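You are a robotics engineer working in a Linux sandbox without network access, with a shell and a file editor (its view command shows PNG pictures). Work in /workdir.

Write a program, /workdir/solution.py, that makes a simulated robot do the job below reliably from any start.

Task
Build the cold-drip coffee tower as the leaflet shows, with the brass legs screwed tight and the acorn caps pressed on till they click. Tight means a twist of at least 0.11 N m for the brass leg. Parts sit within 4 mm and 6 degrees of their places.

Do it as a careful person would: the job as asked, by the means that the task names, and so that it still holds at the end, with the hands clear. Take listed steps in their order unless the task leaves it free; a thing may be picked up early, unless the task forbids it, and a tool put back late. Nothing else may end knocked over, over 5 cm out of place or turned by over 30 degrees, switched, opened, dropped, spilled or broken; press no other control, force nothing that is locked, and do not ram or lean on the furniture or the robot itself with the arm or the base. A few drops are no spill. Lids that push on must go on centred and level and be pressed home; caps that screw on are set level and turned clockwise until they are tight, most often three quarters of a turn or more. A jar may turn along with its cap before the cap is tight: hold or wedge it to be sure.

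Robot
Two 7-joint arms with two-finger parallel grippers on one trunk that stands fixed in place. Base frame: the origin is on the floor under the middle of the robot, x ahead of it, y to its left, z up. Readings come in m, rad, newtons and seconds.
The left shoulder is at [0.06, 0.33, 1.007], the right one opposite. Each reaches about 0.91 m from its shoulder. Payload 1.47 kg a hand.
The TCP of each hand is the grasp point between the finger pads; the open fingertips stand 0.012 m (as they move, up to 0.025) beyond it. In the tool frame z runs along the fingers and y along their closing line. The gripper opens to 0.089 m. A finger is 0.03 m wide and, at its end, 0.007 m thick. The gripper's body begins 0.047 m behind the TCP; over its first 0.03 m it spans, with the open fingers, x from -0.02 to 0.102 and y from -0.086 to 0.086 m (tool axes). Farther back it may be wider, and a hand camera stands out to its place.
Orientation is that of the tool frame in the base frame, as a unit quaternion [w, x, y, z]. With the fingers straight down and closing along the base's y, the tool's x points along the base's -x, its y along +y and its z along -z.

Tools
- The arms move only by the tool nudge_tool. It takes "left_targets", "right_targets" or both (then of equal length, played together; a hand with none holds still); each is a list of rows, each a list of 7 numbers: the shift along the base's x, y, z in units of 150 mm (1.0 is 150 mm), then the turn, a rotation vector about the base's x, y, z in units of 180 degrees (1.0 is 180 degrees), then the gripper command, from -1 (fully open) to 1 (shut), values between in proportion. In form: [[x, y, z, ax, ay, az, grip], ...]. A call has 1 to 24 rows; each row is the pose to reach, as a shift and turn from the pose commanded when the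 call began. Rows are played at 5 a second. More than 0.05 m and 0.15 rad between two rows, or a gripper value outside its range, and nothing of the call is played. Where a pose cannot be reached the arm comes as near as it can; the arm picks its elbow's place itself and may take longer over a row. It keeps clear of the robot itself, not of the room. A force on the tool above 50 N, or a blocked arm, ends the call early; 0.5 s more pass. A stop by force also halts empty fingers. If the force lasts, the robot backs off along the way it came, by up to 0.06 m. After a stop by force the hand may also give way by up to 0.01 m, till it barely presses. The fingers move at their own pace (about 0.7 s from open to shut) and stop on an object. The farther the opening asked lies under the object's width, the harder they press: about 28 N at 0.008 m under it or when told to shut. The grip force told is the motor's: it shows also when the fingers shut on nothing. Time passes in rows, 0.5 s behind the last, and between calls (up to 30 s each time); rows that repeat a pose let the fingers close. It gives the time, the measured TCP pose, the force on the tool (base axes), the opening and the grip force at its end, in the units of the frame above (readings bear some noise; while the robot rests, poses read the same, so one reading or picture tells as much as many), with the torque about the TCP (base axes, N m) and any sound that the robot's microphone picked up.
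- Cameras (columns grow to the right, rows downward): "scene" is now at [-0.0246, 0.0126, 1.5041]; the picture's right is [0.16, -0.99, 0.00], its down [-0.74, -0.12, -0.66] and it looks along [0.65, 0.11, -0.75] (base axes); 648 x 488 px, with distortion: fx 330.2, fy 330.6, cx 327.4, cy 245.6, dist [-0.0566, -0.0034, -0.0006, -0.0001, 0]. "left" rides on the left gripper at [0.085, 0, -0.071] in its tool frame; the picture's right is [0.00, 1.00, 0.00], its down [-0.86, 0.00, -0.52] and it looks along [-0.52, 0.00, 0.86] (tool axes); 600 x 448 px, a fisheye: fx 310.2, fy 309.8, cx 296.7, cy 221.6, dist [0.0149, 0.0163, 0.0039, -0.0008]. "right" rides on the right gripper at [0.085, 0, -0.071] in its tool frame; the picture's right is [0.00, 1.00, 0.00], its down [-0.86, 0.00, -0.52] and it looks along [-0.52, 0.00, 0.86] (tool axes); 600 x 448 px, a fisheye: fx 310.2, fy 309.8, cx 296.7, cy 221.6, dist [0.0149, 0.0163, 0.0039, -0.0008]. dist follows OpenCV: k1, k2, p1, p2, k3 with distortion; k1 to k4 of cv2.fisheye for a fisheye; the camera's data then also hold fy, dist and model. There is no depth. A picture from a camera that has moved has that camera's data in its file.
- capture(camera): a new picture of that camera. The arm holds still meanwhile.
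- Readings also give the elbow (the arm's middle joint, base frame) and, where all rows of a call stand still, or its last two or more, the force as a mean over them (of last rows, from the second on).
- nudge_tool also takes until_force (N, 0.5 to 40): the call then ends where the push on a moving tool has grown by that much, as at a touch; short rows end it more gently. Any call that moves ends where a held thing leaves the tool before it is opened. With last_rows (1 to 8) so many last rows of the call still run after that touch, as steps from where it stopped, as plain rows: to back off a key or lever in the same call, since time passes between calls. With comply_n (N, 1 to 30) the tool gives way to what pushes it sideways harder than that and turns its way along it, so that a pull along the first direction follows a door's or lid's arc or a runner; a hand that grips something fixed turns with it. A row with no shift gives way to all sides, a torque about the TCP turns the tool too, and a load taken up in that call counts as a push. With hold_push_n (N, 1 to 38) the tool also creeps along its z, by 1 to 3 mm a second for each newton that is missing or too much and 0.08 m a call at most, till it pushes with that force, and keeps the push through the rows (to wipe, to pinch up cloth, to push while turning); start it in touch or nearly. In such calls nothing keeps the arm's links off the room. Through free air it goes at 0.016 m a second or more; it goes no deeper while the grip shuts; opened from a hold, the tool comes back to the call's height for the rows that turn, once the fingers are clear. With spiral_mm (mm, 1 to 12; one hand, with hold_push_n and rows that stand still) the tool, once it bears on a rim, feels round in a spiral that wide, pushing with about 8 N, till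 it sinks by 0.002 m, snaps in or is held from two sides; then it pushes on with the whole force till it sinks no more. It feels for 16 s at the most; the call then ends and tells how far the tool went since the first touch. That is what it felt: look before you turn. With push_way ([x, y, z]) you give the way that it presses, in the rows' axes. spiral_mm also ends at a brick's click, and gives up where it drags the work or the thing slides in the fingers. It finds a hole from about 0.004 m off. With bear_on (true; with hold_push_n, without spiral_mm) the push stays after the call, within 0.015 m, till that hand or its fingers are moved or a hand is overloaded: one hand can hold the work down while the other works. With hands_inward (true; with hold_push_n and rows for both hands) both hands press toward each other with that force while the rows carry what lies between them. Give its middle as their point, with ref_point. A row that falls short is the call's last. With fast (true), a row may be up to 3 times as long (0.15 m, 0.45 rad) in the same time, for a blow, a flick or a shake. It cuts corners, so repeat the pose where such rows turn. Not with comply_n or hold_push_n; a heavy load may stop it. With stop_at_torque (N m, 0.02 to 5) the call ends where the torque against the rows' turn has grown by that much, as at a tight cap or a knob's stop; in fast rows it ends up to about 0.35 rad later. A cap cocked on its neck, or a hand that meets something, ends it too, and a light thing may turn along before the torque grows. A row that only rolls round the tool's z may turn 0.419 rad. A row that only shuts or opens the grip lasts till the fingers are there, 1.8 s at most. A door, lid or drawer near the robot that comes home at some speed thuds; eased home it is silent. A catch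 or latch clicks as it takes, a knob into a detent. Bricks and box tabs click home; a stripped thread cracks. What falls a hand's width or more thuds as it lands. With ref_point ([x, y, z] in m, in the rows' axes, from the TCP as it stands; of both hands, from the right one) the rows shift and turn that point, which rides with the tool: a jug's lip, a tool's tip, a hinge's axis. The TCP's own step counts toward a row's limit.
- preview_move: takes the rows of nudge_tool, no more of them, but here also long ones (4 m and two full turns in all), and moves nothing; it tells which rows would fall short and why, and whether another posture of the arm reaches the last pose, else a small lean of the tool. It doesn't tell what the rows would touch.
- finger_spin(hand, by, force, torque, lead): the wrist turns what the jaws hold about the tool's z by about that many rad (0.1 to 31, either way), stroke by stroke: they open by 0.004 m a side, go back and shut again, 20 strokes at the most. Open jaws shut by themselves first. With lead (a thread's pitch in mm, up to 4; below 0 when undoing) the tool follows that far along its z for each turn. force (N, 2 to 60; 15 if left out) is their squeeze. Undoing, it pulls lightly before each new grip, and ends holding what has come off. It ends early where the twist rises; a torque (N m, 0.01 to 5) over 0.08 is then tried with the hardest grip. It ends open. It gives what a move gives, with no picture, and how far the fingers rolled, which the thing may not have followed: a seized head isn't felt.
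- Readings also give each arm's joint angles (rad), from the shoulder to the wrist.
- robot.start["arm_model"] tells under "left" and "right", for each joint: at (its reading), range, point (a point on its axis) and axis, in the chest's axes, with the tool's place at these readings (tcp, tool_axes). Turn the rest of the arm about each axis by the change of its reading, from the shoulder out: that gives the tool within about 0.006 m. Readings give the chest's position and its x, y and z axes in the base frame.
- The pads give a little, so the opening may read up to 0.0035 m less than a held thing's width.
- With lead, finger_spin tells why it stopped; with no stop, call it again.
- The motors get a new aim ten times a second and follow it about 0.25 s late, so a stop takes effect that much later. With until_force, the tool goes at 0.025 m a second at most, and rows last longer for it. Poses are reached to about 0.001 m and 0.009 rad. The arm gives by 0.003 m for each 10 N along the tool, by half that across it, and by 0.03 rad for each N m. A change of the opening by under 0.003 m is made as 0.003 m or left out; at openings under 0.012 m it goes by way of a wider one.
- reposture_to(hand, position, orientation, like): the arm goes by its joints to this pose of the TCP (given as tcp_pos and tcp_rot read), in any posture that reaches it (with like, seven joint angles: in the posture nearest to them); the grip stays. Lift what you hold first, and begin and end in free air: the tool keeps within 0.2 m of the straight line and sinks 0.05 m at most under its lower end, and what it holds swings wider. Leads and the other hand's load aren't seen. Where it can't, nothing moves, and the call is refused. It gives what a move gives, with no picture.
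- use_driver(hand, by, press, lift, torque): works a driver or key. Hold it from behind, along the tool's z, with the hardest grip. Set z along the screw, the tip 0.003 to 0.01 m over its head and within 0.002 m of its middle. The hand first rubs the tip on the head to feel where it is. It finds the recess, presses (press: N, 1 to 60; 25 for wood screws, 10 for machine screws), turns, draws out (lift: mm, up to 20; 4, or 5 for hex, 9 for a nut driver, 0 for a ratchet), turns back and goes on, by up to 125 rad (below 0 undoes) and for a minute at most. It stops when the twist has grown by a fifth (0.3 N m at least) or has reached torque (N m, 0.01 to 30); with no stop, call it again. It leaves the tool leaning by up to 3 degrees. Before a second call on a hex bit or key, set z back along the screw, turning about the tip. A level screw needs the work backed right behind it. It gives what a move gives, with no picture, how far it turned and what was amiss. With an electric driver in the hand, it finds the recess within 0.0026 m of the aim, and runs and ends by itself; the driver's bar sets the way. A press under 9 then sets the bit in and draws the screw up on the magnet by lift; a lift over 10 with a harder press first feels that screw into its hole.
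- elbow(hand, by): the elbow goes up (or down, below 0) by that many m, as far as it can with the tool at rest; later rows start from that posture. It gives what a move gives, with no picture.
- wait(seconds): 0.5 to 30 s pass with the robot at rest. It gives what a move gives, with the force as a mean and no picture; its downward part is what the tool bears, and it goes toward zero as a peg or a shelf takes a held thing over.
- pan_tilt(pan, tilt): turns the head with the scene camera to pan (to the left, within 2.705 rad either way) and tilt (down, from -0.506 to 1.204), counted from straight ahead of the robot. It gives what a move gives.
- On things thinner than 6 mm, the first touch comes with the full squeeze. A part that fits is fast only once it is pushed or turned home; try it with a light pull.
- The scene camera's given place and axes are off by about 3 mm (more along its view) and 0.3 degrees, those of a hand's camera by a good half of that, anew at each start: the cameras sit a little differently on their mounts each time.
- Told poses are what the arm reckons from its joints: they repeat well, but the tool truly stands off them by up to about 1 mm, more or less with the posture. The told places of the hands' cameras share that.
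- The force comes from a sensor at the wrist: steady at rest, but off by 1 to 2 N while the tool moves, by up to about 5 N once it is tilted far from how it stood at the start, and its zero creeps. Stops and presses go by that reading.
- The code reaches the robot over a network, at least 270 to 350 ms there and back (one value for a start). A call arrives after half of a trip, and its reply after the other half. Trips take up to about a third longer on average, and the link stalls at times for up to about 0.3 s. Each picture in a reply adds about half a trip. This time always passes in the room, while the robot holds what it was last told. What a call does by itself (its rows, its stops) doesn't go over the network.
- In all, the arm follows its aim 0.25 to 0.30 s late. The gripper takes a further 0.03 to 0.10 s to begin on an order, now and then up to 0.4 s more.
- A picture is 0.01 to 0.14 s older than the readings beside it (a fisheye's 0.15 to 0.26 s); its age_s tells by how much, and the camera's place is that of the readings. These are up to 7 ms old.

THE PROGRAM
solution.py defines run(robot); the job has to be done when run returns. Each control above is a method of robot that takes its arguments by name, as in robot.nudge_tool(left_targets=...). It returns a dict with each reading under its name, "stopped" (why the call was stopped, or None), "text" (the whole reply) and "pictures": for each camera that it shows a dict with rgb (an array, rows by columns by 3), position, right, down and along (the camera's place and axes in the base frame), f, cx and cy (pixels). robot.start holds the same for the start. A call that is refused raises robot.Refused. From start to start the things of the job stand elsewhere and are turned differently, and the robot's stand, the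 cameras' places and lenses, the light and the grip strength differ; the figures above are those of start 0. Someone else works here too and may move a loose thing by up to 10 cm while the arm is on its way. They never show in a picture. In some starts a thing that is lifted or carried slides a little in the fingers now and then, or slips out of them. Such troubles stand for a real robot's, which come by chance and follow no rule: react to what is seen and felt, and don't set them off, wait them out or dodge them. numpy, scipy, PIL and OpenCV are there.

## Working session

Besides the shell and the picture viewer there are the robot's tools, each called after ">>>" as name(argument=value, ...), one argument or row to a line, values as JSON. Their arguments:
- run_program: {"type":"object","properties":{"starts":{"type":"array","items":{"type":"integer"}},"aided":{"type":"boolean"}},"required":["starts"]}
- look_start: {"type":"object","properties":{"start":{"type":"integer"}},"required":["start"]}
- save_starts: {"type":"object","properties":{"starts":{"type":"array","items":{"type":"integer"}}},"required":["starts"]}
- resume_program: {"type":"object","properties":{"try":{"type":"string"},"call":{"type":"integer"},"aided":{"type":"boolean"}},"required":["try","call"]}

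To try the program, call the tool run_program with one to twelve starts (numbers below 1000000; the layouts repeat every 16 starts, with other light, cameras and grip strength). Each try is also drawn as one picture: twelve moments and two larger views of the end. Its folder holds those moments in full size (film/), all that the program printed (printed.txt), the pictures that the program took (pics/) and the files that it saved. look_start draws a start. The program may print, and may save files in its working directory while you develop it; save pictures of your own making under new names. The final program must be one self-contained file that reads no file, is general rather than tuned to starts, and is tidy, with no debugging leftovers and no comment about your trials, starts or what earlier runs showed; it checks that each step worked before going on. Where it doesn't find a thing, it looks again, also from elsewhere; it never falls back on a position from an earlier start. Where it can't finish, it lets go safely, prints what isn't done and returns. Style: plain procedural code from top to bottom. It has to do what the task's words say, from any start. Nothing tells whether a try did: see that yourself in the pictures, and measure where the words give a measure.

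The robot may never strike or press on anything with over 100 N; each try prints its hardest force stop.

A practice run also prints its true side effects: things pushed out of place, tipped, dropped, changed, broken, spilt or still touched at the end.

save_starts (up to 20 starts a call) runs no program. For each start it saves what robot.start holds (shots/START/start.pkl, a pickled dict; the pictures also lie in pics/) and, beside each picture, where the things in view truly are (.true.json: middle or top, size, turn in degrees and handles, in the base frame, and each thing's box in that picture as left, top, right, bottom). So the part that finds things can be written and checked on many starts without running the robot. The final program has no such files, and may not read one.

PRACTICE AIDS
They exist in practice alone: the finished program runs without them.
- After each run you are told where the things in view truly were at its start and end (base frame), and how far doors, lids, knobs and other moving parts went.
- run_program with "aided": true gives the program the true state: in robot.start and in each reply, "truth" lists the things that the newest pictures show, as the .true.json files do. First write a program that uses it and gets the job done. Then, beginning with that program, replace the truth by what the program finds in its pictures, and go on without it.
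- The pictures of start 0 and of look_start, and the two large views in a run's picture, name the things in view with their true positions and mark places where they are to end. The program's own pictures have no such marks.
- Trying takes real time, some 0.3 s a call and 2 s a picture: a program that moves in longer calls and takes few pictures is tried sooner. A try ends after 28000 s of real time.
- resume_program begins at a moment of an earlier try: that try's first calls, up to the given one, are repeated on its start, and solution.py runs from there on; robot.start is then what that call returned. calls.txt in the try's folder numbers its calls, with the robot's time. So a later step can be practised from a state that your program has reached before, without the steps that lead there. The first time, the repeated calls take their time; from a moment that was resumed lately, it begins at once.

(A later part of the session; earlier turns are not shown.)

```bash
cd /workdir; sed -n 480,980p solution.py
```

```text
    return half + other + [([-0.021, -0.05, -0.08], [0.037, 0.05, -0.047]),
                           ([-0.038, -0.062, -0.205], [0.038, 0.062, -0.077]),
                           ([0.06, -0.024, -0.1], [0.103, 0.024, -0.05]),
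                           ([-0.12, -0.06, -0.29], [0.045, 0.06, -0.21])]


def box_points(low, high, spacing):
    lines = [np.linspace(a, b, 2 + int((b - a) / spacing)) for a, b in zip(low, high)]
    return np.stack(np.meshgrid(*lines), -1).reshape(-1, 3)


def in_reach(arm, pose):
    axis = aim(*pose[3:]).apply(UP)
    to_shoulder = arm['shoulder'] - (pose[:3] - 0.247 * axis)
    along = to_shoulder @ axis
    return np.hypot(along, np.linalg.norm(to_shoulder - along * axis) - 0.076) < 0.630


def leaning(arm, pose):
    """The pose with just enough tilt to be in reach; where tilt alone will not do, turned to face ahead."""
    for heading in np.linspace(pose[3], bearing(arm, pose), 4):
        for tilt in np.arange(pose[4], max(1.0, pose[4] + 0.01), 0.02):
            if in_reach(arm, np.array([*pose[:3], heading, tilt])):
                return np.array([*pose[:3], heading, tilt])
    raise Unfinished(f"the {arm['name']} arm cannot reach {np.round(pose[:3], 2)}")


def new_arm(robot, name):
    side = 1 if name == 'left' else -1
    arm = {'robot': robot, 'name': name, 'side': side, 'shoulder': np.array([0.06, 0.33 * side, 1.007]),
           'mount': np.zeros(6), 'opening': FULL_OPENING, 'held': None, 'load': np.zeros((0, 3)),
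           'heard': ''}
    note(arm, robot.start)
    accept_pose(arm)
    arm['usual joints'] = arm['joints']
    return arm


def note(arm, reply):
    name = arm['name']
    arm.update(position=np.array(reply[name + '_tcp_pos']),
               rotation=Rotation.from_quat(np.roll(reply[name + '_tcp_rot'], -1)),
               force=np.array(reply[name + '_contact_force']), twist=reply[name + '_wrist_torque'][2],
               gap=reply[name + '_finger_gap'], joints=list(reply[name + '_joint angles']),
               stopped=reply.get('stopped'), text=reply.get('text', ''))
    arm['heard'] += ''.join(line for line in arm['text'].splitlines() if line.startswith('heard'))


def accept_pose(arm):
    """Takes the measured pose as the commanded one. The heading counts the wrist's whole turn."""
    x, y, z = arm['rotation'].as_matrix().T
    rough = bearing(arm, arm['position']) + arm['side'] * arm['joints'][6]
    heading = rough + wrap(np.arctan2(y[0], -y[1]) - rough)
    arm.update(goal=arm['position'], goal_rotation=arm['rotation'], heading=heading,
               tilt=float(np.arctan2(x[2], -z[2])))


def play(arm, poses, **options):
    """One call of nudge_tool with a row for each pose; True if it ran to its end."""
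    grip = float(np.clip(1 - 2 * arm['opening'] / FULL_OPENING, -1, 1))
    rows = [[*((pose[:3] - arm['goal']) / 0.15).tolist(),
             *((aim(*pose[3:]) * arm['goal_rotation'].inv()).as_rotvec() / np.pi).tolist(), grip]
            for pose in poses]
    note(arm, arm['robot'].nudge_tool(**{arm['name'] + '_targets': rows}, **options))
    last = poses[-1]
    arm.update(goal=last[:3], goal_rotation=aim(*last[3:]), heading=last[3], tilt=last[4])
    complete = not arm['stopped'] and 'out of reach' not in arm['text']
    if not complete or 'hold_push_n' in options:
        accept_pose(arm)
    return complete


def pose_of(arm):
    return np.array([*arm['goal'], arm['heading'], arm['tilt']])


def follow(arm, poses, step=0.04, turn=0.14, rest=0, **options):
    """Moves in straight lines through (x, y, z, heading, tilt) poses; True if it got to the last."""
    rows, start = [], pose_of(arm)
    for end in poses:
        way = end - start
        count = int(np.ceil(max(np.linalg.norm(way[:3]) / step, np.linalg.norm(way[3:]) / turn, 1e-6)))
        rows += list(np.linspace(start, end, count + 1)[1:])
        start = end
    rows += [start] * rest
    return all(play(arm, batch, **options) for batch in np.array_split(rows, int(np.ceil(len(rows) / 21))))


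def shifted(arm, x=0.0, y=0.0, z=0.0, heading=0.0):
    return pose_of(arm) + [x, y, z, heading, 0]


def travel(arm, poses, rest=0, **options):
    """A move through free air, after which the readings correct the reckoned command."""
    if not follow(arm, poses, rest=rest, **options):
        if 'left the tool' in arm['text']:
            raise Slipped
        raise Hindered(f"the {arm['name']} arm was stopped: {arm['stopped'] or 'out of reach'}")
    if rest:
        error = arm['position'] - arm['goal']
        lag = (arm['rotation'] * arm['goal_rotation'].inv()).as_rotvec()
        arm['goal'] = arm['goal'] + error * (1.0 if np.linalg.norm(error) > 0.0013 else 0.3)
        arm['goal_rotation'] = Rotation.from_rotvec(0.5 * lag) * arm['goal_rotation']


def settle(arm, pose):
    """Moves to a pose and trims it to within a millimetre."""
    travel(arm, [pose], step=0.02, rest=2)
    if np.linalg.norm(arm['position'] - pose[:3]) > 0.0009:
        travel(arm, [pose], rest=1)


def feel(arm, pose, force=4, step=0.002):
    """Moves gently towards a pose; True if something was touched on the way."""
    touched = not follow(arm, [pose], step=step, until_force=force)
    if touched and 'left the tool' in arm['text']:
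        raise Slipped
    return touched


def jaws(arm, opening):
    arm['opening'] = opening
    follow(arm, [pose_of(arm)])


def masked(view, points):
    """The view without what a convex body with these points hides."""
    hidden = np.zeros(view['clear'].shape, np.uint8)
    cv2.fillConvexPoly(hidden, cv2.convexHull(project(view, points).astype(np.int32)), 1)
    clear = view['clear'] * (1 - hidden)
    return {**view, 'clear': clear, 'field': view['field'] * clear[..., None]}


def look(arm):
    """A view from the hand's camera, without the hand itself and the lens's dark corners."""
    picture = dict(arm['robot'].capture(camera=arm['name'])['pictures'][arm['name']])
    picture['position'] = arm['position'] + arm['rotation'].apply(CAMERA_PLACE)
    picture['right'], picture['down'], picture['along'] = arm['rotation'].apply(CAMERA_AXES)
    clear = np.zeros(picture['rgb'].shape[:2], np.float32)
    cv2.circle(clear, (int(picture['cx']), int(picture['cy'])), int(1.1 * picture['f']), 1, -1)
    view = remounted(prepare(picture, cv2.erode(clear, np.ones((7, 7)), borderValue=0)), arm['mount'])
    for low, high in hand_boxes(arm['gap'])[:-3]:
        view = masked(view, arm['position'] + arm['rotation'].apply(box_points(low, high, 0.02)))
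    return view


# ------------------------------------------------------------ keeping clear
# A solid is a column on the table: (place, half sizes, rounding radius, z of its top).

def new_thing(part, place):
    return {'part': part, 'place': place, 'stock': place, 'built': part is BASE, 'lying': False}


def solid_of(thing):
    part, place = thing['part'], thing['place']
    if thing['lying']:
        middle = place + [*((part['height'] / 2 - part['waist']) * direction(place[3])), 0, 0]
        return middle, np.array([part['height'] / 2, part['radius']]), 0, place[2] + part['radius']
    return place, np.array(part.get('half', (0, 0))), part.get('radius', 0), place[2] + part['height']


def tray_solid(corners, top):
    side, end = corners[1] - corners[0], corners[2] - corners[1]
    place = np.array([*corners.mean(0), TABLE, np.arctan2(side[1], side[0])])
    return place, np.array([np.linalg.norm(side), np.linalg.norm(end)]) / 2, 0, top


def solids(world, but=None):
    return world['fixtures'] + [solid_of(thing) for thing in world['things'] if thing is not but]


def aside(points, solid):
    """How far points lie beside a solid."""
    place, half, radius, _ = solid
    local = np.abs(turned((points[:, :2] - place[:2]).T, -place[3]).T) - half
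    return np.linalg.norm(np.maximum(local, 0), axis=1) + np.minimum(local.max(1), 0) - radius


def beside_trays(world, points):
    """How far the nearest of the points lies from the trays; below zero inside one."""
    return min(aside(np.atleast_2d(points), tray_solid(corners, TRAY)).min() for corners in world['trays'])


def decks(world):
    """The built plates, as solids that end at the face on which a thing could stand."""
    return [(*solid_of(thing)[:3], thing['place'][2] + thing['part']['deck'])
            for thing in world['things'] if thing['built'] and 'deck' in thing['part']]


def has_footing(world, place):
    """Whether the table, a tray or a plate of the tower lies right under a place."""
    if place[2] in (TABLE, TRAY):
        return beside_trays(world, place) > -0.035 if place[2] == TABLE else beside_trays(world, place) < 0.01
    return any(place[2] == deck[3] and aside(place[None], deck)[0] < 0 for deck in decks(world))


def hull_points(part, place):
    if 'half' in part:
        flat = box_points([-part['half'][0], -part['half'][1], 0], [*part['half'], 0], 0.015)[:, :2]
    else:
        flat = part['radius'] * np.vstack([direction(np.arange(12) * np.pi / 6).T, [0, 0]])
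    flat = place[:2] + turned(flat.T, place[3]).T
    return np.vstack([np.c_[flat, np.full(len(flat), place[2] + z)] for z in (0, part['height'])])


def hand_points(gap):
    return np.vstack([box_points(low, high, 0.014) for low, high in hand_boxes(gap)])


def crowding(points, pose, columns):
    """How much the hand at a pose lacks of a comfortable distance from the solids."""
    points = pose[:3] + aim(*pose[3:]).apply(points)
    rooms = [np.maximum(aside(points, solid), points[:, 2] - solid[3]).min()
             for solid in columns if apart(solid[0], pose) < 0.35]
    return sum(max(0, 0.012 - room) + 10 * max(0, -room) for room in rooms)


def safe_height(points, pose, columns, margin=0.015):
    """The lowest z of the TCP at which the hand and its load pass over everything."""
    points = aim(*pose[3:]).apply(points) + [*pose[:2], 0]
    height = TRAY + margin - points[:, 2].min()
    for solid in columns:
        near = aside(points, solid) < margin
        if near.any():
            height = max(height, solid[3] + margin - points[near, 2].min())
    return height


def go(arm, world, end, rest=2):
    """Goes over everything in the way to a pose, or to the lowest safe height above it."""
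    start, end = pose_of(arm), np.array(end, float)
    points = np.vstack([hand_points(arm['gap']), hand_points(max(arm['opening'], arm['gap'])), arm['load']])
    columns = solids(world, arm['held'])
    count = 2 + int(max(apart(start, end) / 0.03, np.linalg.norm(end[3:] - start[3:]) / 0.13))
    poses = np.linspace(start, end, count)
    need = np.array([safe_height(points, pose, columns) for pose in poses])
    last = np.append(end[:2], [max(end[2], need[-1]), *end[3:]])
    need = np.max([need, np.r_[need[0], need[:-1]], np.r_[need[1:], need[-1]], poses[:, 2]], 0)
    poses[:, 2] = np.minimum(np.maximum.accumulate(need), np.maximum.accumulate(need[::-1])[::-1])
    travel(arm, [leaning(arm, pose) for pose in [*poses, last]], rest=rest)


def over(arm, xy, z, turn=0.0, tilt=0.0):
    return np.array([xy[0], xy[1], z, bearing(arm, xy) + turn, tilt])


def park(arm, world):
    """Takes the hand out of the way, and there unfolds a wrist that has bent over backwards."""
    pose = over(arm, [0.40, 0.42 * arm['side']], 1.1)
    if arm['joints'][5] < 0:
        go(arm, world, shifted(arm, z=pose[2] - arm['goal'][2]), rest=0)
        go(arm, world, over(arm, pose[:2] + [0.08, 0.03 * arm['side']], pose[2] + 0.05, tilt=arm['tilt']))
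        note(arm, arm['robot'].reposture_to(hand=arm['name'], position=pose[:3].tolist(), like=arm['usual joints'],
                                            orientation=np.roll(aim(*pose[3:]).as_quat(), 1).tolist()))
        accept_pose(arm)
    go(arm, world, pose, rest=0)
    arm['usual joints'] = arm['joints']


def grips(arm, part, place, tilt):
    """Ways to hold a part that stands at a place, as (kind, pose); one kind is one hold on the part."""
    z = place[2] + part['tip'] + tip_depth(part['width'], tilt)
    if 'half' not in part:
        return [(0, over(arm, place, z, turn, tilt)) for turn in np.arange(-8, 9) * 0.2]
    ways = []
    for across in place[3] + np.array([0.5, -0.5]) * np.pi:
        xy = place[:2] - (part['half'][1] - part['width'] / 2) * direction(across)
        for side in (1, -1):
            ways.append((side, over(arm, xy, z, wrap(across + side * np.pi / 2 - bearing(arm, xy)), tilt)))
    return [way for way in ways if tilt == 0 and abs(way[1][3] - bearing(arm, way[1])) < 2.5]


def plan_carry(arm, world, thing, seat):
    """The poses in which to take a thing and to set it on its seat, with the same tilt and hold."""
    part, columns = thing['part'], solids(world, thing)
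    points = hand_points(part['opening'])

    def ranked(place, tilt, lift):
        ways = []
        for kind, pose in grips(arm, part, place, tilt):
            if in_reach(arm, pose) and in_reach(arm, pose + [0, 0, lift, 0, 0]):
                turn = abs(pose[3] - bearing(arm, pose))
                ways.append((kind, pose, turn * (0.15 + tilt) + 60 * crowding(points, pose, columns)))
        return ways

    plans = []
    for tilt in np.arange(0, 0.85, 0.05):
        if plans and tilt > min(plan[0] for plan in plans):
            break
        settings = ranked(seat, tilt, part['depth'] + 0.015)
        plans += [(tilt + cost + more, take, put) for kind, take, cost in ranked(thing['place'], tilt, 0.04)
                  for same, put, more in settings if kind == same]
    if not plans:
        raise Unfinished(f"the {part['name']} or its seat is out of reach")
    cost, take, put = min(plans, key=lambda plan: plan[0])
    if cost > 5:
        raise Unfinished(f"there is no room for the hand at the {part['name']}")
    return take, put


# ---------------------------------------------------------------- handling

def look_at(arm, world, xy, z, turn=0.0, tilt=0.3):
    go(arm, world, over(arm, xy, z, turn, tilt))
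    return look(arm)


def taken(world, place, thing):
    """Whether the base, another loose thing or a like one stands at a place."""
    others = [other for other in world['things']
              if other['part'] is BASE or other['part'] is thing['part'] or not other['built']]
    return any(aside(place[None], solid_of(other))[0] < 0 and abs(other['place'][2] - place[2]) < 0.015
               for other in others if other is not thing)


def hunt(arm, world, thing):
    """Looks for a loose thing, standing or toppled, from more and more sides until it is found."""
    part, around = thing['part'], thing['place']
    height = max(1.0, around[2] + 0.17)
    floors = {TRAY, TABLE, *(deck[3] for deck in decks(world) if apart(deck[0], around) < 0.15)}
    perches = {TRAY if thing['lying'] else around[2], part['level']} - floors
    views = [look_at(arm, world, around[:2] - [0.03, 0], height)]
    for x, y, radius in ((-0.09, 0.08, 0.125), (-0.09, -0.08, 0.2), (0.04, 0, 0.28)):
        views = views[-2:] + [look_at(arm, world, around[:2] + [x, y], height)]
        found = [(score, place, False) for level in floors | perches
                 for place, score in find(views, part, np.array([*around[:2], level, 0]), radius, 5)
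                 if (level in perches or has_footing(world, place)) and not taken(world, place, thing)]
        if 'side' in part and not any(score > SURE_MATCH for score, _, _ in found):
            found += [(score - 0.03, place, True) for level in floors
                      for place, score in find_lying(views, part, np.array([*around[:2], level, 0]), radius)
                      if has_footing(world, np.array([*place[:2], level]))]
        score, place, lying = max(found, key=lambda item: item[0], default=(0, None, False))
        if score > GOOD_MATCH + 0.08:
            thing.update(place=place, lying=lying, hunted=True)
            return
    raise Unfinished(f"the {part['name']} cannot be found")


def gripping(arm, part):
    return abs(arm['gap'] - part['width']) < 0.005


def grasp(arm, world, thing, pose):
    """Shuts the jaws on a thing in a planned pose; False if the thing is not where it was."""
    part = thing['part']
    grip = turned(pose[:2] - thing['place'][:2], -thing['place'][3]), pose[3] - thing['place'][3]

    def sighted(views):
        if thing['lying']:
            place, score = track_lying(views, part, thing['place'])
        else:
            place, _ = track(views, part, thing['place'])
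            score = match(views[-1:], part['model'], place)[0]
        if score < (WEAK_MATCH if thing.get('hunted') else GOOD_MATCH):
            return False
        thing['place'] = place
        pose[:2], pose[3] = place[:2] + turned(grip[0], place[3]), place[3] + grip[1]
        return True

    pose = pose.copy()
    arm['opening'] = part['opening']
    hover = 0.02 + (part['radius'] + 0.007 if thing['lying'] else part['height'] - part['tip'])
    go(arm, world, pose + [0, 0, hover, 0, 0])
    views = [look(arm)]
    if not sighted(views):
        return False
    settle(arm, np.array([*pose[:2], arm['goal'][2], pose[3], arm['tilt']]))
    if not feel(arm, pose, force=3, step=0.005):
        travel(arm, [pose], rest=1)
        if sighted(views + [look(arm)]):
            settle(arm, pose)
            jaws(arm, 0.0)
            if gripping(arm, part):
                return True
            jaws(arm, part['opening'])
    travel(arm, [leaning(arm, shifted(arm, z=hover))], step=0.01)
    return False


def hand_heading(arm):
    y = arm['rotation'].as_matrix()[:, 1]
    return arm['heading'] + wrap(np.arctan2(y[0], -y[1]) - arm['heading'])


def held_place(arm, hold):
    """The place of a thing in the hand. A hold is its [x, y, z, yaw] counted from the TCP and the
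    heading, and then the hand's tilt at which it is upright."""
    heading = hand_heading(arm)
    return np.array([*(arm['position'][:2] + turned(hold, heading)), arm['position'][2] + hold[2], heading + hold[3]])


def note_hold(arm, thing, hold):
    """Books a thing as held; its load is given room to sag."""
    hull, to_tool = hull_points(thing['part'], hold), aim(0, hold[4]).inv()
    arm.update(held=thing, hold=hold, hull=to_tool.apply(hull), load=to_tool.apply([*hull, *(hull - 0.02 * UP)]))


def drop_hold(arm):
    arm.update(held=None, load=np.zeros((0, 3)))


def seen_hold(arm):
    """Looks how the held thing sits in the fingers, in case it has slid."""
    part, view = arm['held']['part'], look(arm)
    model, turn = part.get('held', part['model']), 0.01 * ('half' in part)

    def scene(hold):
        level = aim(hand_heading(arm), hold[4]) * arm['rotation'].inv()
        position = arm['position'] + level.apply(view['position'] - arm['position'])
        return [({**view, 'position': position, 'axes': level.apply(view['axes'])}, model, held_place(arm, hold))]

    def merit(hold):
        (levelled, _, place), = scene(hold)
        return match([levelled], model, place)[0]

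    def pixel(hold):
        return outline(*scene(hold)[0])[0][0].mean(0)

    kept = fit_edges(scene, arm['hold'], (0.0005, 0.0007, 0.0005, turn, 0.003))
    ahead, up = np.meshgrid(np.arange(-0.008, 0.008, 0.0007),
                            np.arange(0.003, max(-0.035, part['tip'] - part['height']), -0.0007))
    holds = kept + np.outer(ahead, [1, 0, 0, 0, 0]) + np.outer(up, [0, 0, 1, 0, 0])
    scores = match([scene(kept)[0][0]], model, [held_place(arm, hold) for hold in holds], blur=1.0)
    slid = holds[np.argmax(scores - 25 * abs(ahead.ravel()) - 3 * abs(up.ravel()))]
    slid = fit_edges(scene, slid, (0.001, 0.0007, 0.001, turn, 0.015))
    clearly_better = merit(slid) > max(GOOD_MATCH, merit(kept) + min(0.5 * merit(kept), 0.2))
    has_slid = clearly_better and apart(pixel(slid), pixel(kept)) > 2.5
    return slid if has_slid else kept


def lift(arm, thing):
    """Draws the gripped thing straight up; one that sinks far in the fingers is set back."""
    start, heading, offset = pose_of(arm), hand_heading(arm), thing['place'][:3] - arm['position']
    hold = np.array([*turned(offset, -heading), offset[2], thing['place'][3] - heading, arm['tilt']])
    hold[1] *= 'half' in thing['part']
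    note_hold(arm, thing, hold)
    arm['heard'] = ''
    travel(arm, [leaning(arm, shifted(arm, z=0.04))], step=0.008, rest=2)
    if not gripping(arm, thing['part']) or (not thing.get('set back') and seen_hold(arm)[2] < hold[2] - 0.01):
        if arm['gap'] > 0.003:
            feel(arm, start, step=0.003)
        thing['set back'] = True
        raise Slipped


def seat_place(part, host, corner):
    x, y, _, yaw = host['place']
    return np.array([*(turned((0, 0) if corner is None else CORNERS[corner], yaw) + [x, y]), part['seat'], yaw])


def move_tower(world, old, new):
    """Moves everything built along with one of its parts."""
    old = old.copy()
    turn = wrap(new[3] - old[3], np.pi)
    for thing in world['things']:
        if thing['built']:
            x, y, z, yaw = thing['place']
            thing['place'] = np.array([*(new[:2] + turned([x, y] - old[:2], turn)), z, yaw + turn])


def laden(world, host):
    """The host's part, its model joined by those of the things that were built after it."""
    built = [thing for thing in world['things'] if thing['built']]
    rank = [thing is host for thing in built].index(True)
    after = [thing for thing in built[rank + 1:] if thing['part'] is not FILTER]
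    models = [placed(thing['part']['model'], turned(thing['place'] - host['place'], -host['place'][3]),
                     thing['place'][2] - host['place'][2]) for thing in after]
    whole = {**host['part'], 'model': np.vstack([host['part'].get('fitted', host['part']['model']), *models])}
    for model, thing in zip(models, after):
        if apart(thing['place'], host['place']) < 0.01:
            whole['core'] = model
    return whole


def sight_tower(world, view, host):
    """Corrects the tower's place by the part that is to carry the next one; False if it is not seen."""
    part = laden(world, host)
    place, score = track([view], part, host['place'])
    if score < GOOD_MATCH:
        other, better = find([view], part, host['place'], 0.11)[0]
        if better > score + 0.05:
            place, score = (other if 'half' in part else np.append(other[:3], place[3])), better
    if score >= FAIR_MATCH:
        move_tower(world, host['place'], place)
    return score >= FAIR_MATCH


def sight_seat(arm, world, part, host, corner, pose):
    """Measures a seat from close by, with the hand turned as it will be when it sets the part."""
    def view_from(xy, z):
        go(arm, world, [*xy, z, *pose[3:]])
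        view = look(arm)
        return masked(view, arm['position'] + arm['rotation'].apply(arm['load'])) if arm['held'] else view

    top = host['place'][2] + host['part']['height']
    for turn, rise in ((0.0, 0.1), (0.8, 0.13), (-0.8, 0.16)):
        view = view_from(host['place'][:2] - 0.065 * direction(pose[3] + turn), top + rise)
        if sight_tower(world, view, host):
            break
    else:
        raise Unfinished(f"the seat of the {part['name']} cannot be seen")
```

```bash
cd /workdir; sed -n 980,1460p solution.py
```

```text
        raise Unfinished(f"the seat of the {part['name']} cannot be seen")
    seat = seat_place(part, host, corner)
    if 'half' in part:
        pins = at_corners(pin_top(part['depth']))
        seat, _ = refine([view], pins, seat, (0.0005, 0.0005, 0, 0.005), reaches=(3, 2, 1.5))
    elif part is POST or part is CAP:
        view = view_from(seat[:2] - 0.025 * direction(pose[3]), top + 0.06)
        pin_foot = np.array([*seat[:2], host['place'][2], 0])
        pin_foot, _ = refine([view], pin_top(host['part']['depth']), pin_foot, (0.001, 0.001, 0, 0), reaches=(5, 3, 2))
        seat[:2] = pin_foot[:2]
    return seat


def seating_pose(arm, seat, heading):
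    """The pose, turned about to the heading, that puts the held thing upright on its seat."""
    hold = arm['hold']
    if 'half' in arm['held']['part']:
        heading += wrap(seat[3] - hold[3] - heading, np.pi)
    return np.array([*(seat[:2] - turned(hold, heading)), seat[2] - hold[2], heading, hold[4]])


def set_down(arm, world, seat, heading):
    """Lowers the held thing onto its seat, feeling for the opening if need be; True if it went home."""
    thing = arm['held']
    part = thing['part']
    above = np.array([0, 0, part['depth'] + 0.012, 0, 0])
    go(arm, world, seating_pose(arm, seat, heading) + above)
    if not gripping(arm, part):
        raise Slipped
    note_hold(arm, thing, seen_hold(arm))
    home = seating_pose(arm, seat, heading)
    bottom = home - [0, 0, part['slack'] + 0.005, 0, 0]

    def excess():
        return arm['position'][2] - home[2]

    if not feel(arm, home + above, step=0.005):
        travel(arm, [home + above], rest=1)
        if not feel(arm, home + above / 2, step=0.004) and not feel(arm, bottom):
            return False
    if excess() > part['slack']:
        feel(arm, bottom - [0, 0, 0.008, 0, 0], force=9)
    if excess() > part['slack']:
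        follow(arm, [pose_of(arm)], rest=2, hold_push_n=8, spiral_mm=4, push_way=[0, 0, -1])
        feel(arm, shifted(arm, z=bottom[2] - arm['goal'][2]))
    return abs(excess()) <= part['slack']


def let_go(arm, part):
    jaws(arm, part['opening'])
    drop_hold(arm)


def tray_poses(arm, world, turns, tilt):
    """Poses in which the held thing rests well inside a tray, round about where it was stored."""
    poses = []
    for spot in grid_around(arm['held']['stock'], 0.24, 0.02):
        if beside_trays(world, spot) < -0.035 - arm['held']['part']['radius']:
            for heading in bearing(arm, spot) + np.array(turns):
                hull = aim(heading, tilt).apply(arm['hull'])
                poses.append(np.array([*(spot[:2] - hull[:, :2].mean(0)), TRAY - hull[:, 2].min(), heading, tilt]))
    return poses


def put_aside(arm, world, turns=(0, 0.5, -0.5), tilt=None):
    """Sets the held thing down by feel on a free spot of a tray, a shelf on its rack, and lets go."""
    thing = arm['held']
    if 'half' in thing['part']:
        poses = [seating_pose(arm, thing['stock'], thing['place'][3] - arm['hold'][3])]
    else:
        poses = tray_poses(arm, world, turns, tilt or arm['hold'][4])
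    points, columns = np.vstack([hand_points(thing['part']['opening']), arm['hull']]), solids(world, thing)
    pose = min(poses, key=lambda pose: crowding(points, pose, columns) + 0.02 * apart(pose, thing['stock'])
               + (not in_reach(arm, pose + [0, 0, 0.04, 0, 0])))
    go(arm, world, pose)
    if not feel(arm, pose + [0, 0, 0.012, 0, 0], force=3, step=0.004):
        feel(arm, pose - [0, 0, 0.015, 0, 0], force=3)
    middle = arm['position'] + arm['rotation'].apply(arm['hull'].mean(0))
    thing.update(place=np.array([*middle[:2], *thing['stock'][2:]]), lying=False)
    let_go(arm, thing['part'])


def lying_grip(arm, thing, along, turn, tilt):
    """The pose that grips a lying thing so far from its foot, the camera turned so far from its top."""
    part, place = thing['part'], thing['place']
    xy = place[:2] + (along - part['waist']) * direction(place[3])
    heading = bearing(arm, xy) + wrap(place[3] + turn - bearing(arm, xy))
    z = place[2] - min(0.012, part['axis'] - 0.002) + tip_depth(part['width'], tilt)
    return np.array([*(xy - fingertip(part['width']) * np.sin(tilt) * direction(heading)), z, heading, tilt])


def stand_up(arm, world, thing):
    """Grips a toppled thing by its waist and tips the hand until it stands on a tray.
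    A thing that cannot be gripped that way is only laid somewhere handier."""
    part = thing['part']
    back, forward = (-0.15, 1.15) if part is CAP else (-0.3, 1.27 + min(0, part['slope']))
    points, columns = hand_points(part['opening']), solids(world, thing)
    ways = [(part['waist'], 0, back)]
    ways += [(part['waist'] * (0.5 if part is CAP else 1), turn, tilt)
             for turn in (0, np.pi) for tilt in (0, 0.25, 0.5)]

    def cost(way):
        pose = lying_grip(arm, thing, *way)
        awkward = abs(pose[3] - bearing(arm, pose)) > 2.8 or not in_reach(arm, pose + [0, 0, 0.04, 0, 0])
        return crowding(points, pose, columns) + 0.05 * (way is not ways[0]) + 0.02 * way[2] + 10 * awkward

    way = min(ways, key=cost)
    if cost(way) > 0.3:
        raise Unfinished(f"the toppled {part['name']} cannot be gripped")
    if not grasp(arm, world, thing, lying_grip(arm, thing, *way)):
        return
    laying = uprighting(part, thing['place']).inv()
    hull = thing['place'][:3] + laying.apply(hull_points(part, np.array([0, 0, -part['waist'], 0])))
    hull = arm['rotation'].inv().apply(hull - arm['position'])
    arm.update(held=thing, hold=np.array([0, 0, 0, 0, way[2]]), hull=hull, load=hull)
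    travel(arm, [leaning(arm, shifted(arm, z=0.04))], step=0.008, rest=1)
    if not gripping(arm, part):
        raise Slipped
    if way is ways[0]:
        put_aside(arm, world, tilt=forward)
        park(arm, world)
    else:
        put_aside(arm, world, turns=(1.6, -1.6) if way[1] else (0,))


def seated(arm, world, thing, seat, host, corner):
    """Backs off from a thing that was let go, and looks whether it stands on its seat, which may
    have been pushed along. A tight leg and a cap that has clicked are known to."""
    part = thing['part']
    thing.update(place=seat.copy(), built=part is LEG or thing['clicked'])
    go(arm, world, shifted(arm, z=part['height'] - part['tip'] + 0.02))
    view = look(arm)
    place, score = track([view], {**part, 'model': part.get('fitted', part['model'])}, seat, radius=0.01)
    if apart(place, seat) >= 0.0038 and sight_tower(world, view, host):
        seat = seat_place(part, host, corner)
    if not thing['built'] and score > FAIR_MATCH and apart(place, seat) < 0.0038:
        thing.update(place=place, built=True)
    if thing['built']:
        world['things'].sort(key=lambda other: other is thing)
    return thing['built']


def carry_home(arm, world, seat, host, corner, pose):
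    """Sets the held thing on its seat, at a second go after a new look; the seat, or None if that fails."""
    part = arm['held']['part']
    for second in (False, True):
        if second:
            seat = sight_seat(arm, world, part, host, corner, pose)
        if set_down(arm, world, seat, pose[3]):
            return seat
        travel(arm, [leaning(arm, shifted(arm, z=part['depth'] + 0.02))], step=0.005)
    return None


def fit(arm, world, thing, host, corner=None, fasten=None):
    """Takes a thing to its seat on the host, fastens it there and checks it.
    After each mishap the thing is looked for anew, and the work is taken up from there."""
    part, seat = thing['part'], None
    for attempt in range(9):
        if attempt:
            hunt(arm, world, thing)
        arm['opening'] = part['opening']
        try:
            if thing['lying']:
                stand_up(arm, world, thing)
                continue
            take, put = plan_carry(arm, world, thing, seat_place(part, host, corner))
            if seat is None:
                seat = sight_seat(arm, world, part, host, corner, put)
            if not grasp(arm, world, thing, take):
                continue
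            lift(arm, thing)
            seat = carry_home(arm, world, seat, host, corner, put)
            if seat is None:
                put_aside(arm, world)
                continue
        except Slipped:
            let_go(arm, part)
            thing.update(place=np.array([*arm['position'][:2], *thing['stock'][2:]]), lying=False)
            continue
        if fasten:
            fasten(arm, world, thing, seat)
        else:
            let_go(arm, part)
        thing['clicked'] = part is CAP and 'snap' in arm['heard']
        if seated(arm, world, thing, seat, host, corner):
            return
        seat = None
    raise Unfinished(f"the {part['name']} could not be fitted")


# ------------------------------------------------------------------- steps

def things_of(world, part, built):
    return [thing for thing in world['things'] if thing['part'] is part and thing['built'] == built]


def find_workplace(left, right, world):
    """Clears the head's view, then finds both trays and the base between them."""
    for arm in (left, right):
        park(arm, world)
    robot = left['robot']
    for pan, tilt in ((0.0, 0.8), (0.35, 0.9), (-0.35, 0.9), (0.0, 0.6)):
        robot.pan_tilt(pan=pan, tilt=tilt)
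        trays = find_trays(prepare(robot.capture(camera='scene')['pictures']['scene']))
        if len(trays) == 2:
            break
    else:
        raise Unfinished('the trays cannot be found')
    world['trays'] = trays
    world['fixtures'] = [tray_solid(corners, TRAY + LEG['height']) for corners in trays]
    base = new_thing(BASE, np.array([*np.mean(trays, (0, 1)), TABLE, 0]))
    hunt(left, world, base)
    world['things'].append(base)


def working_place(left, right, world, base):
    """A place for the base at the front of the gap between the trays, where both hands reach it."""
    front = np.mean([min(sorted(corners, key=lambda corner: corner[0])[:2], key=lambda corner: side * corner[1])
                     for corners, side in zip(world['trays'], (1, -1))], 0)
    middle = np.array([front[0] + 0.1, front[1], *base['place'][2:]])

    def cost(place):
        stretch = max(apart(place, left['shoulder']) - 0.61, apart(place, right['shoulder']) - 0.65, 0)
        return apart(place, middle) + 5 * stretch + 50 * max(0, 0.025 - beside_trays(world, hull_points(BASE, place)))

    return min((place for place in grid_around(middle, 0.06, 0.005) if place[0] > front[0] + 0.072), key=cost)[:2]


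def draw_base_near(left, right, world):
    """Slides the base by its ring to its working place."""
    base, = things_of(world, BASE, True)
    goal = working_place(left, right, world, base)
    for _ in range(6):
        left['opening'] = 0.0
        if not sight_tower(world, look_at(left, world, base['place'], 0.90, tilt=0), base):
            hunt(left, world, base)
            continue
        if apart(base['place'], goal) < 0.015:
            return
        before, way = base['place'], goal - base['place'][:2]
        along = way / np.linalg.norm(way)
        pose = leaning(left, over(left, before[:2] + 0.015 * along, 0.815))
        go(left, world, pose)
        if feel(left, pose, step=0.005) or not sight_tower(world, look(left), base):
            continue
        if apart(base['place'], before) > 0.005:
            continue
        if feel(left, shifted(left, z=TABLE + 0.019 + tip_depth(0, pose[4]) - pose[2]), force=3):
            follow(left, [shifted(left, *(way + 0.009 * along))], step=0.0025, hold_push_n=6)
            follow(left, [shifted(left, *(-0.005 * along))])
            base['place'] = before + [*way, 0, 0]
        travel(left, [shifted(left, z=0.03)], step=0.01)
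    raise Unfinished('the base cannot be drawn near')


def survey(arm, world, tray, wanted):
    """Calibrates a hand's camera on the base and finds the wanted (part, count) things in its tray."""
    base, = things_of(world, BASE, True)
    if things_of(world, wanted[0][0], False):
        return
    arm['opening'] = FULL_OPENING
    reach = min(apart(base['place'], arm['shoulder']), 0.675)
    xy = arm['shoulder'][:2] + reach * direction(bearing(arm, base['place']))
    views = [look_at(arm, world, xy, z, turn, 0) for turn, z in ((-2.3, 0.95), (-0.8, 0.87), (0.8, 0.95), (2.3, 0.87))]
    if not sight_tower(world, views[2], base):
        raise Unfinished('the base is not where it was left')
    arm['mount'] = fit_mount(views, [(BASE, base['place'])], arm['mount'], (12, 8, 5, 3, 2))
    views = [remounted(view, arm['mount']) for view in views]
    known = [(BASE, track(views, BASE, base['place'])[0])]
    go(arm, world, over(arm, xy, 0.95), rest=0)
    corners, sights = world['trays'][tray], []
    for stands in (((0.06, 0), (-0.05, 0), (-0.16, 0)), ((-0.15, 0.09), (0, 0.09), (0, -0.09), (-0.15, -0.09))):
        sights += [look_at(arm, world, corners.mean(0) + shift, 1.0) for shift in stands]
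        found = [(part, place) for part, count in wanted
                 for place, score in find(sights, part, np.array([*corners.mean(0), part['level'], 0]), 0.22, count)
                 if score > GOOD_MATCH + 0.05]
        if len(found) == sum(count for _, count in wanted):
            break
    else:
        raise Unfinished('not all parts can be found')
    arm['mount'] = fit_mount(views + sights, known + found, arm['mount'], (4, 3, 2, 1.5))
    sights = [remounted(view, arm['mount']) for view in sights]
    world['things'] += [new_thing(part, track(sights, part, place)[0]) for part, place in found]
    rims = [tray_solid(np.array([a, b, b, a]), TRAY + 0.012) for a, b in zip(corners, np.roll(corners, 1, 0))]
    sockets = [(place, np.zeros(2), 0.019, TRAY + 0.03) for part, place in found if part is LEG or part is POST]
    world['fixtures'][tray] = tray_solid(corners, TRAY)
    world['fixtures'] += rims + sockets


def find_left_parts(left, right, world):
    survey(left, world, 0, [(LEG, 4), (WIDE, 1), (NARROW, 1)])
    park(left, world)


def find_right_parts(left, right, world):
    survey(right, world, 1, [(POST, 4), (CAP, 4), (CARAFE, 1), (CUP, 1), (FILTER, 1), (TANK, 1), (LID, 1)])
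    park(right, world)


def screw_tight(arm, world, thing, seat):
    """Screws down the leg that the hand has set on its stud."""
    if arm['tilt'] > 0.03:
        let_go(arm, LEG)
        thing.update(place=seat.copy(), hunted=True)
        height = seat[2] + LEG['tip'] + tip_depth(LEG['width'], 0)
        if not any(grasp(arm, world, thing, over(arm, thing['place'], height, turn)) for turn in (0, 0.7, -0.7)):
            raise Unfinished('a brass leg cannot be taken for screwing')
    drop_hold(arm)
    rolled = 0.0
    for _ in range(4):
        note(arm, arm['robot'].finger_spin(hand=arm['name'], by=30, force=15, torque=0.17, lead=1.0))
        accept_pose(arm)
        rolled += sum(abs(float(line.split()[2])) for line in arm['text'].splitlines()
                      if line.startswith('fingers rolled:'))
        if 'twist' in arm['text']:
            break
    jaws(arm, 0.0)
    idle = arm['twist']
    for _ in range(15):
        follow(arm, [shifted(arm, heading=-0.02)], turn=0.01, rest=3)
        tight = arm['twist'] - idle > 0.15
        if tight:
            break
    jaws(arm, LEG['opening'])
    seat[2] = TABLE + 0.024
    if not tight or rolled < 20:
        raise Unfinished('a brass leg does not tighten')
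    thing.update(place=seat.copy(), built=True)
    travel(arm, [over(arm, arm['goal'], arm['goal'][2])])


def press_home(arm, world, cap, turn):
    """Pushes a cap straight down with the shut fingertips, ever harder, until it clicks.
    A hand that has to lean bears on the cap's apex with their low edge, so as not to cock it."""
    arm['opening'] = 0.0
    above, heading = cap['place'][:3] + 0.04 * UP, bearing(arm, cap['place']) + turn
    for tilt in (0, *np.arange(0.25, 0.8, 0.05)):
        pose = np.array([*(above - aim(heading, tilt).apply([-0.0145 * (tilt > 0), 0, fingertip(0)])), heading, tilt])
        if in_reach(arm, pose):
            break
    go(arm, world, pose)
    arm['heard'], idle = '', arm['force']
    if feel(arm, pose - [0, 0, 0.028, 0, 0]):
        for _ in range(16):
            push = arm['force'] - idle
            if 'snap' in arm['heard'] or push[2] > 41:
                break
            if not follow(arm, [shifted(arm, *(0.0005 * push[:2]), -0.0035)], step=0.002, rest=1):
                break
    cap['clicked'] = 'snap' in arm['heard']
    follow(arm, [pose], step=0.01)


def fit_four(arm, world, part, host, fasten=None):
    """Fits four like parts, the farthest first."""
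    host, = things_of(world, host, True)
    for corner in sorted(range(4), key=lambda i: -apart(seat_place(part, host, i), arm['shoulder'])):
        if any(apart(thing['place'], seat_place(part, host, corner)) < 0.01 for thing in things_of(world, part, True)):
            continue
        stock = sorted(things_of(world, part, False), key=lambda thing: apart(thing['place'], arm['shoulder']))
        fit(arm, world, stock[0 if part is LEG else -1], host, corner, fasten)


def fit_one(arm, world, part, host):
    for thing in things_of(world, part, False):
        fit(arm, world, thing, things_of(world, host, True)[0])


def screw_legs(left, right, world):
    fit_four(left, world, LEG, BASE, screw_tight)
    park(left, world)


def set_carafe(left, right, world):
    fit_one(right, world, CARAFE, BASE)
    park(right, world)


def lay_wide_shelf(left, right, world):
    fit_one(left, world, WIDE, BASE)
    park(left, world)


def set_cup(left, right, world):
    fit_one(right, world, CUP, WIDE)


def set_filter(left, right, world):
    fit_one(right, world, FILTER, CUP)


def set_posts(left, right, world):
    fit_four(right, world, POST, WIDE)
    park(right, world)


def lay_narrow_shelf(left, right, world):
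    fit_one(left, world, NARROW, WIDE)
    park(left, world)


def press_caps(left, right, world):
    fit_four(right, world, CAP, NARROW)
    for arm, other in ((right, left), (left, right)):
        for cap in things_of(world, CAP, True):
            nearer = apart(cap['place'], arm['shoulder']) <= apart(cap['place'], other['shoulder'])
            for turn in (0, 0.4, -0.4):
                if nearer and not cap['clicked']:
                    press_home(arm, world, cap, turn)
        park(arm, world)
    if not all(cap['clicked'] for cap in things_of(world, CAP, True)):
        raise Unfinished('an acorn cap does not click')


def set_tank(left, right, world):
    fit_one(right, world, TANK, NARROW)


def set_lid(left, right, world):
    fit_one(right, world, LID, TANK)
    park(right, world)


STEPS = [find_workplace, draw_base_near, find_left_parts, find_right_parts, screw_legs, set_carafe, lay_wide_shelf,
         set_cup, set_filter, set_posts, lay_narrow_shelf, press_caps, set_tank, set_lid]


def clear_hand(arm, world):
    """Puts down what the hand holds, opens it and takes it out of the way, as far as it can."""
    try:
        if arm['held']:
            put_aside(arm, world)
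        elif arm['gap'] > 0.003:
            jaws(arm, min(FULL_OPENING, arm['gap'] + 0.015))
        park(arm, world)
    except (Unfinished, arm['robot'].Refused) as problem:
        print(f"The {arm['name']} hand stays where it is: {problem}.")
        if arm['gap'] < 0.003:
            drop_hold(arm)


def carry_out(step, left, right, world):
    """Does a step, afresh with cleared hands after a hindered move; True if it got done."""
    for _ in range(3):
        try:
            step(left, right, world)
            return True
        except (Unfinished, left['robot'].Refused) as problem:
            print(f'Stopped: {problem}.')
            for arm in sorted((left, right), key=lambda arm: arm['held'] is None):
                clear_hand(arm, world)
            if not isinstance(problem, Hindered) or left['held'] or right['held']:
                break
    return False


def run(robot):
    left, right = new_arm(robot, 'left'), new_arm(robot, 'right')
    world = {'things': [], 'fixtures': [], 'trays': []}
    for number, step in enumerate(STEPS):
        if not carry_out(step, left, right, world):
            print('Not done:', ', '.join(rest.__name__.replace('_', ' ') for rest in STEPS[number:]))
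            return
    print('The tower is built.')
```

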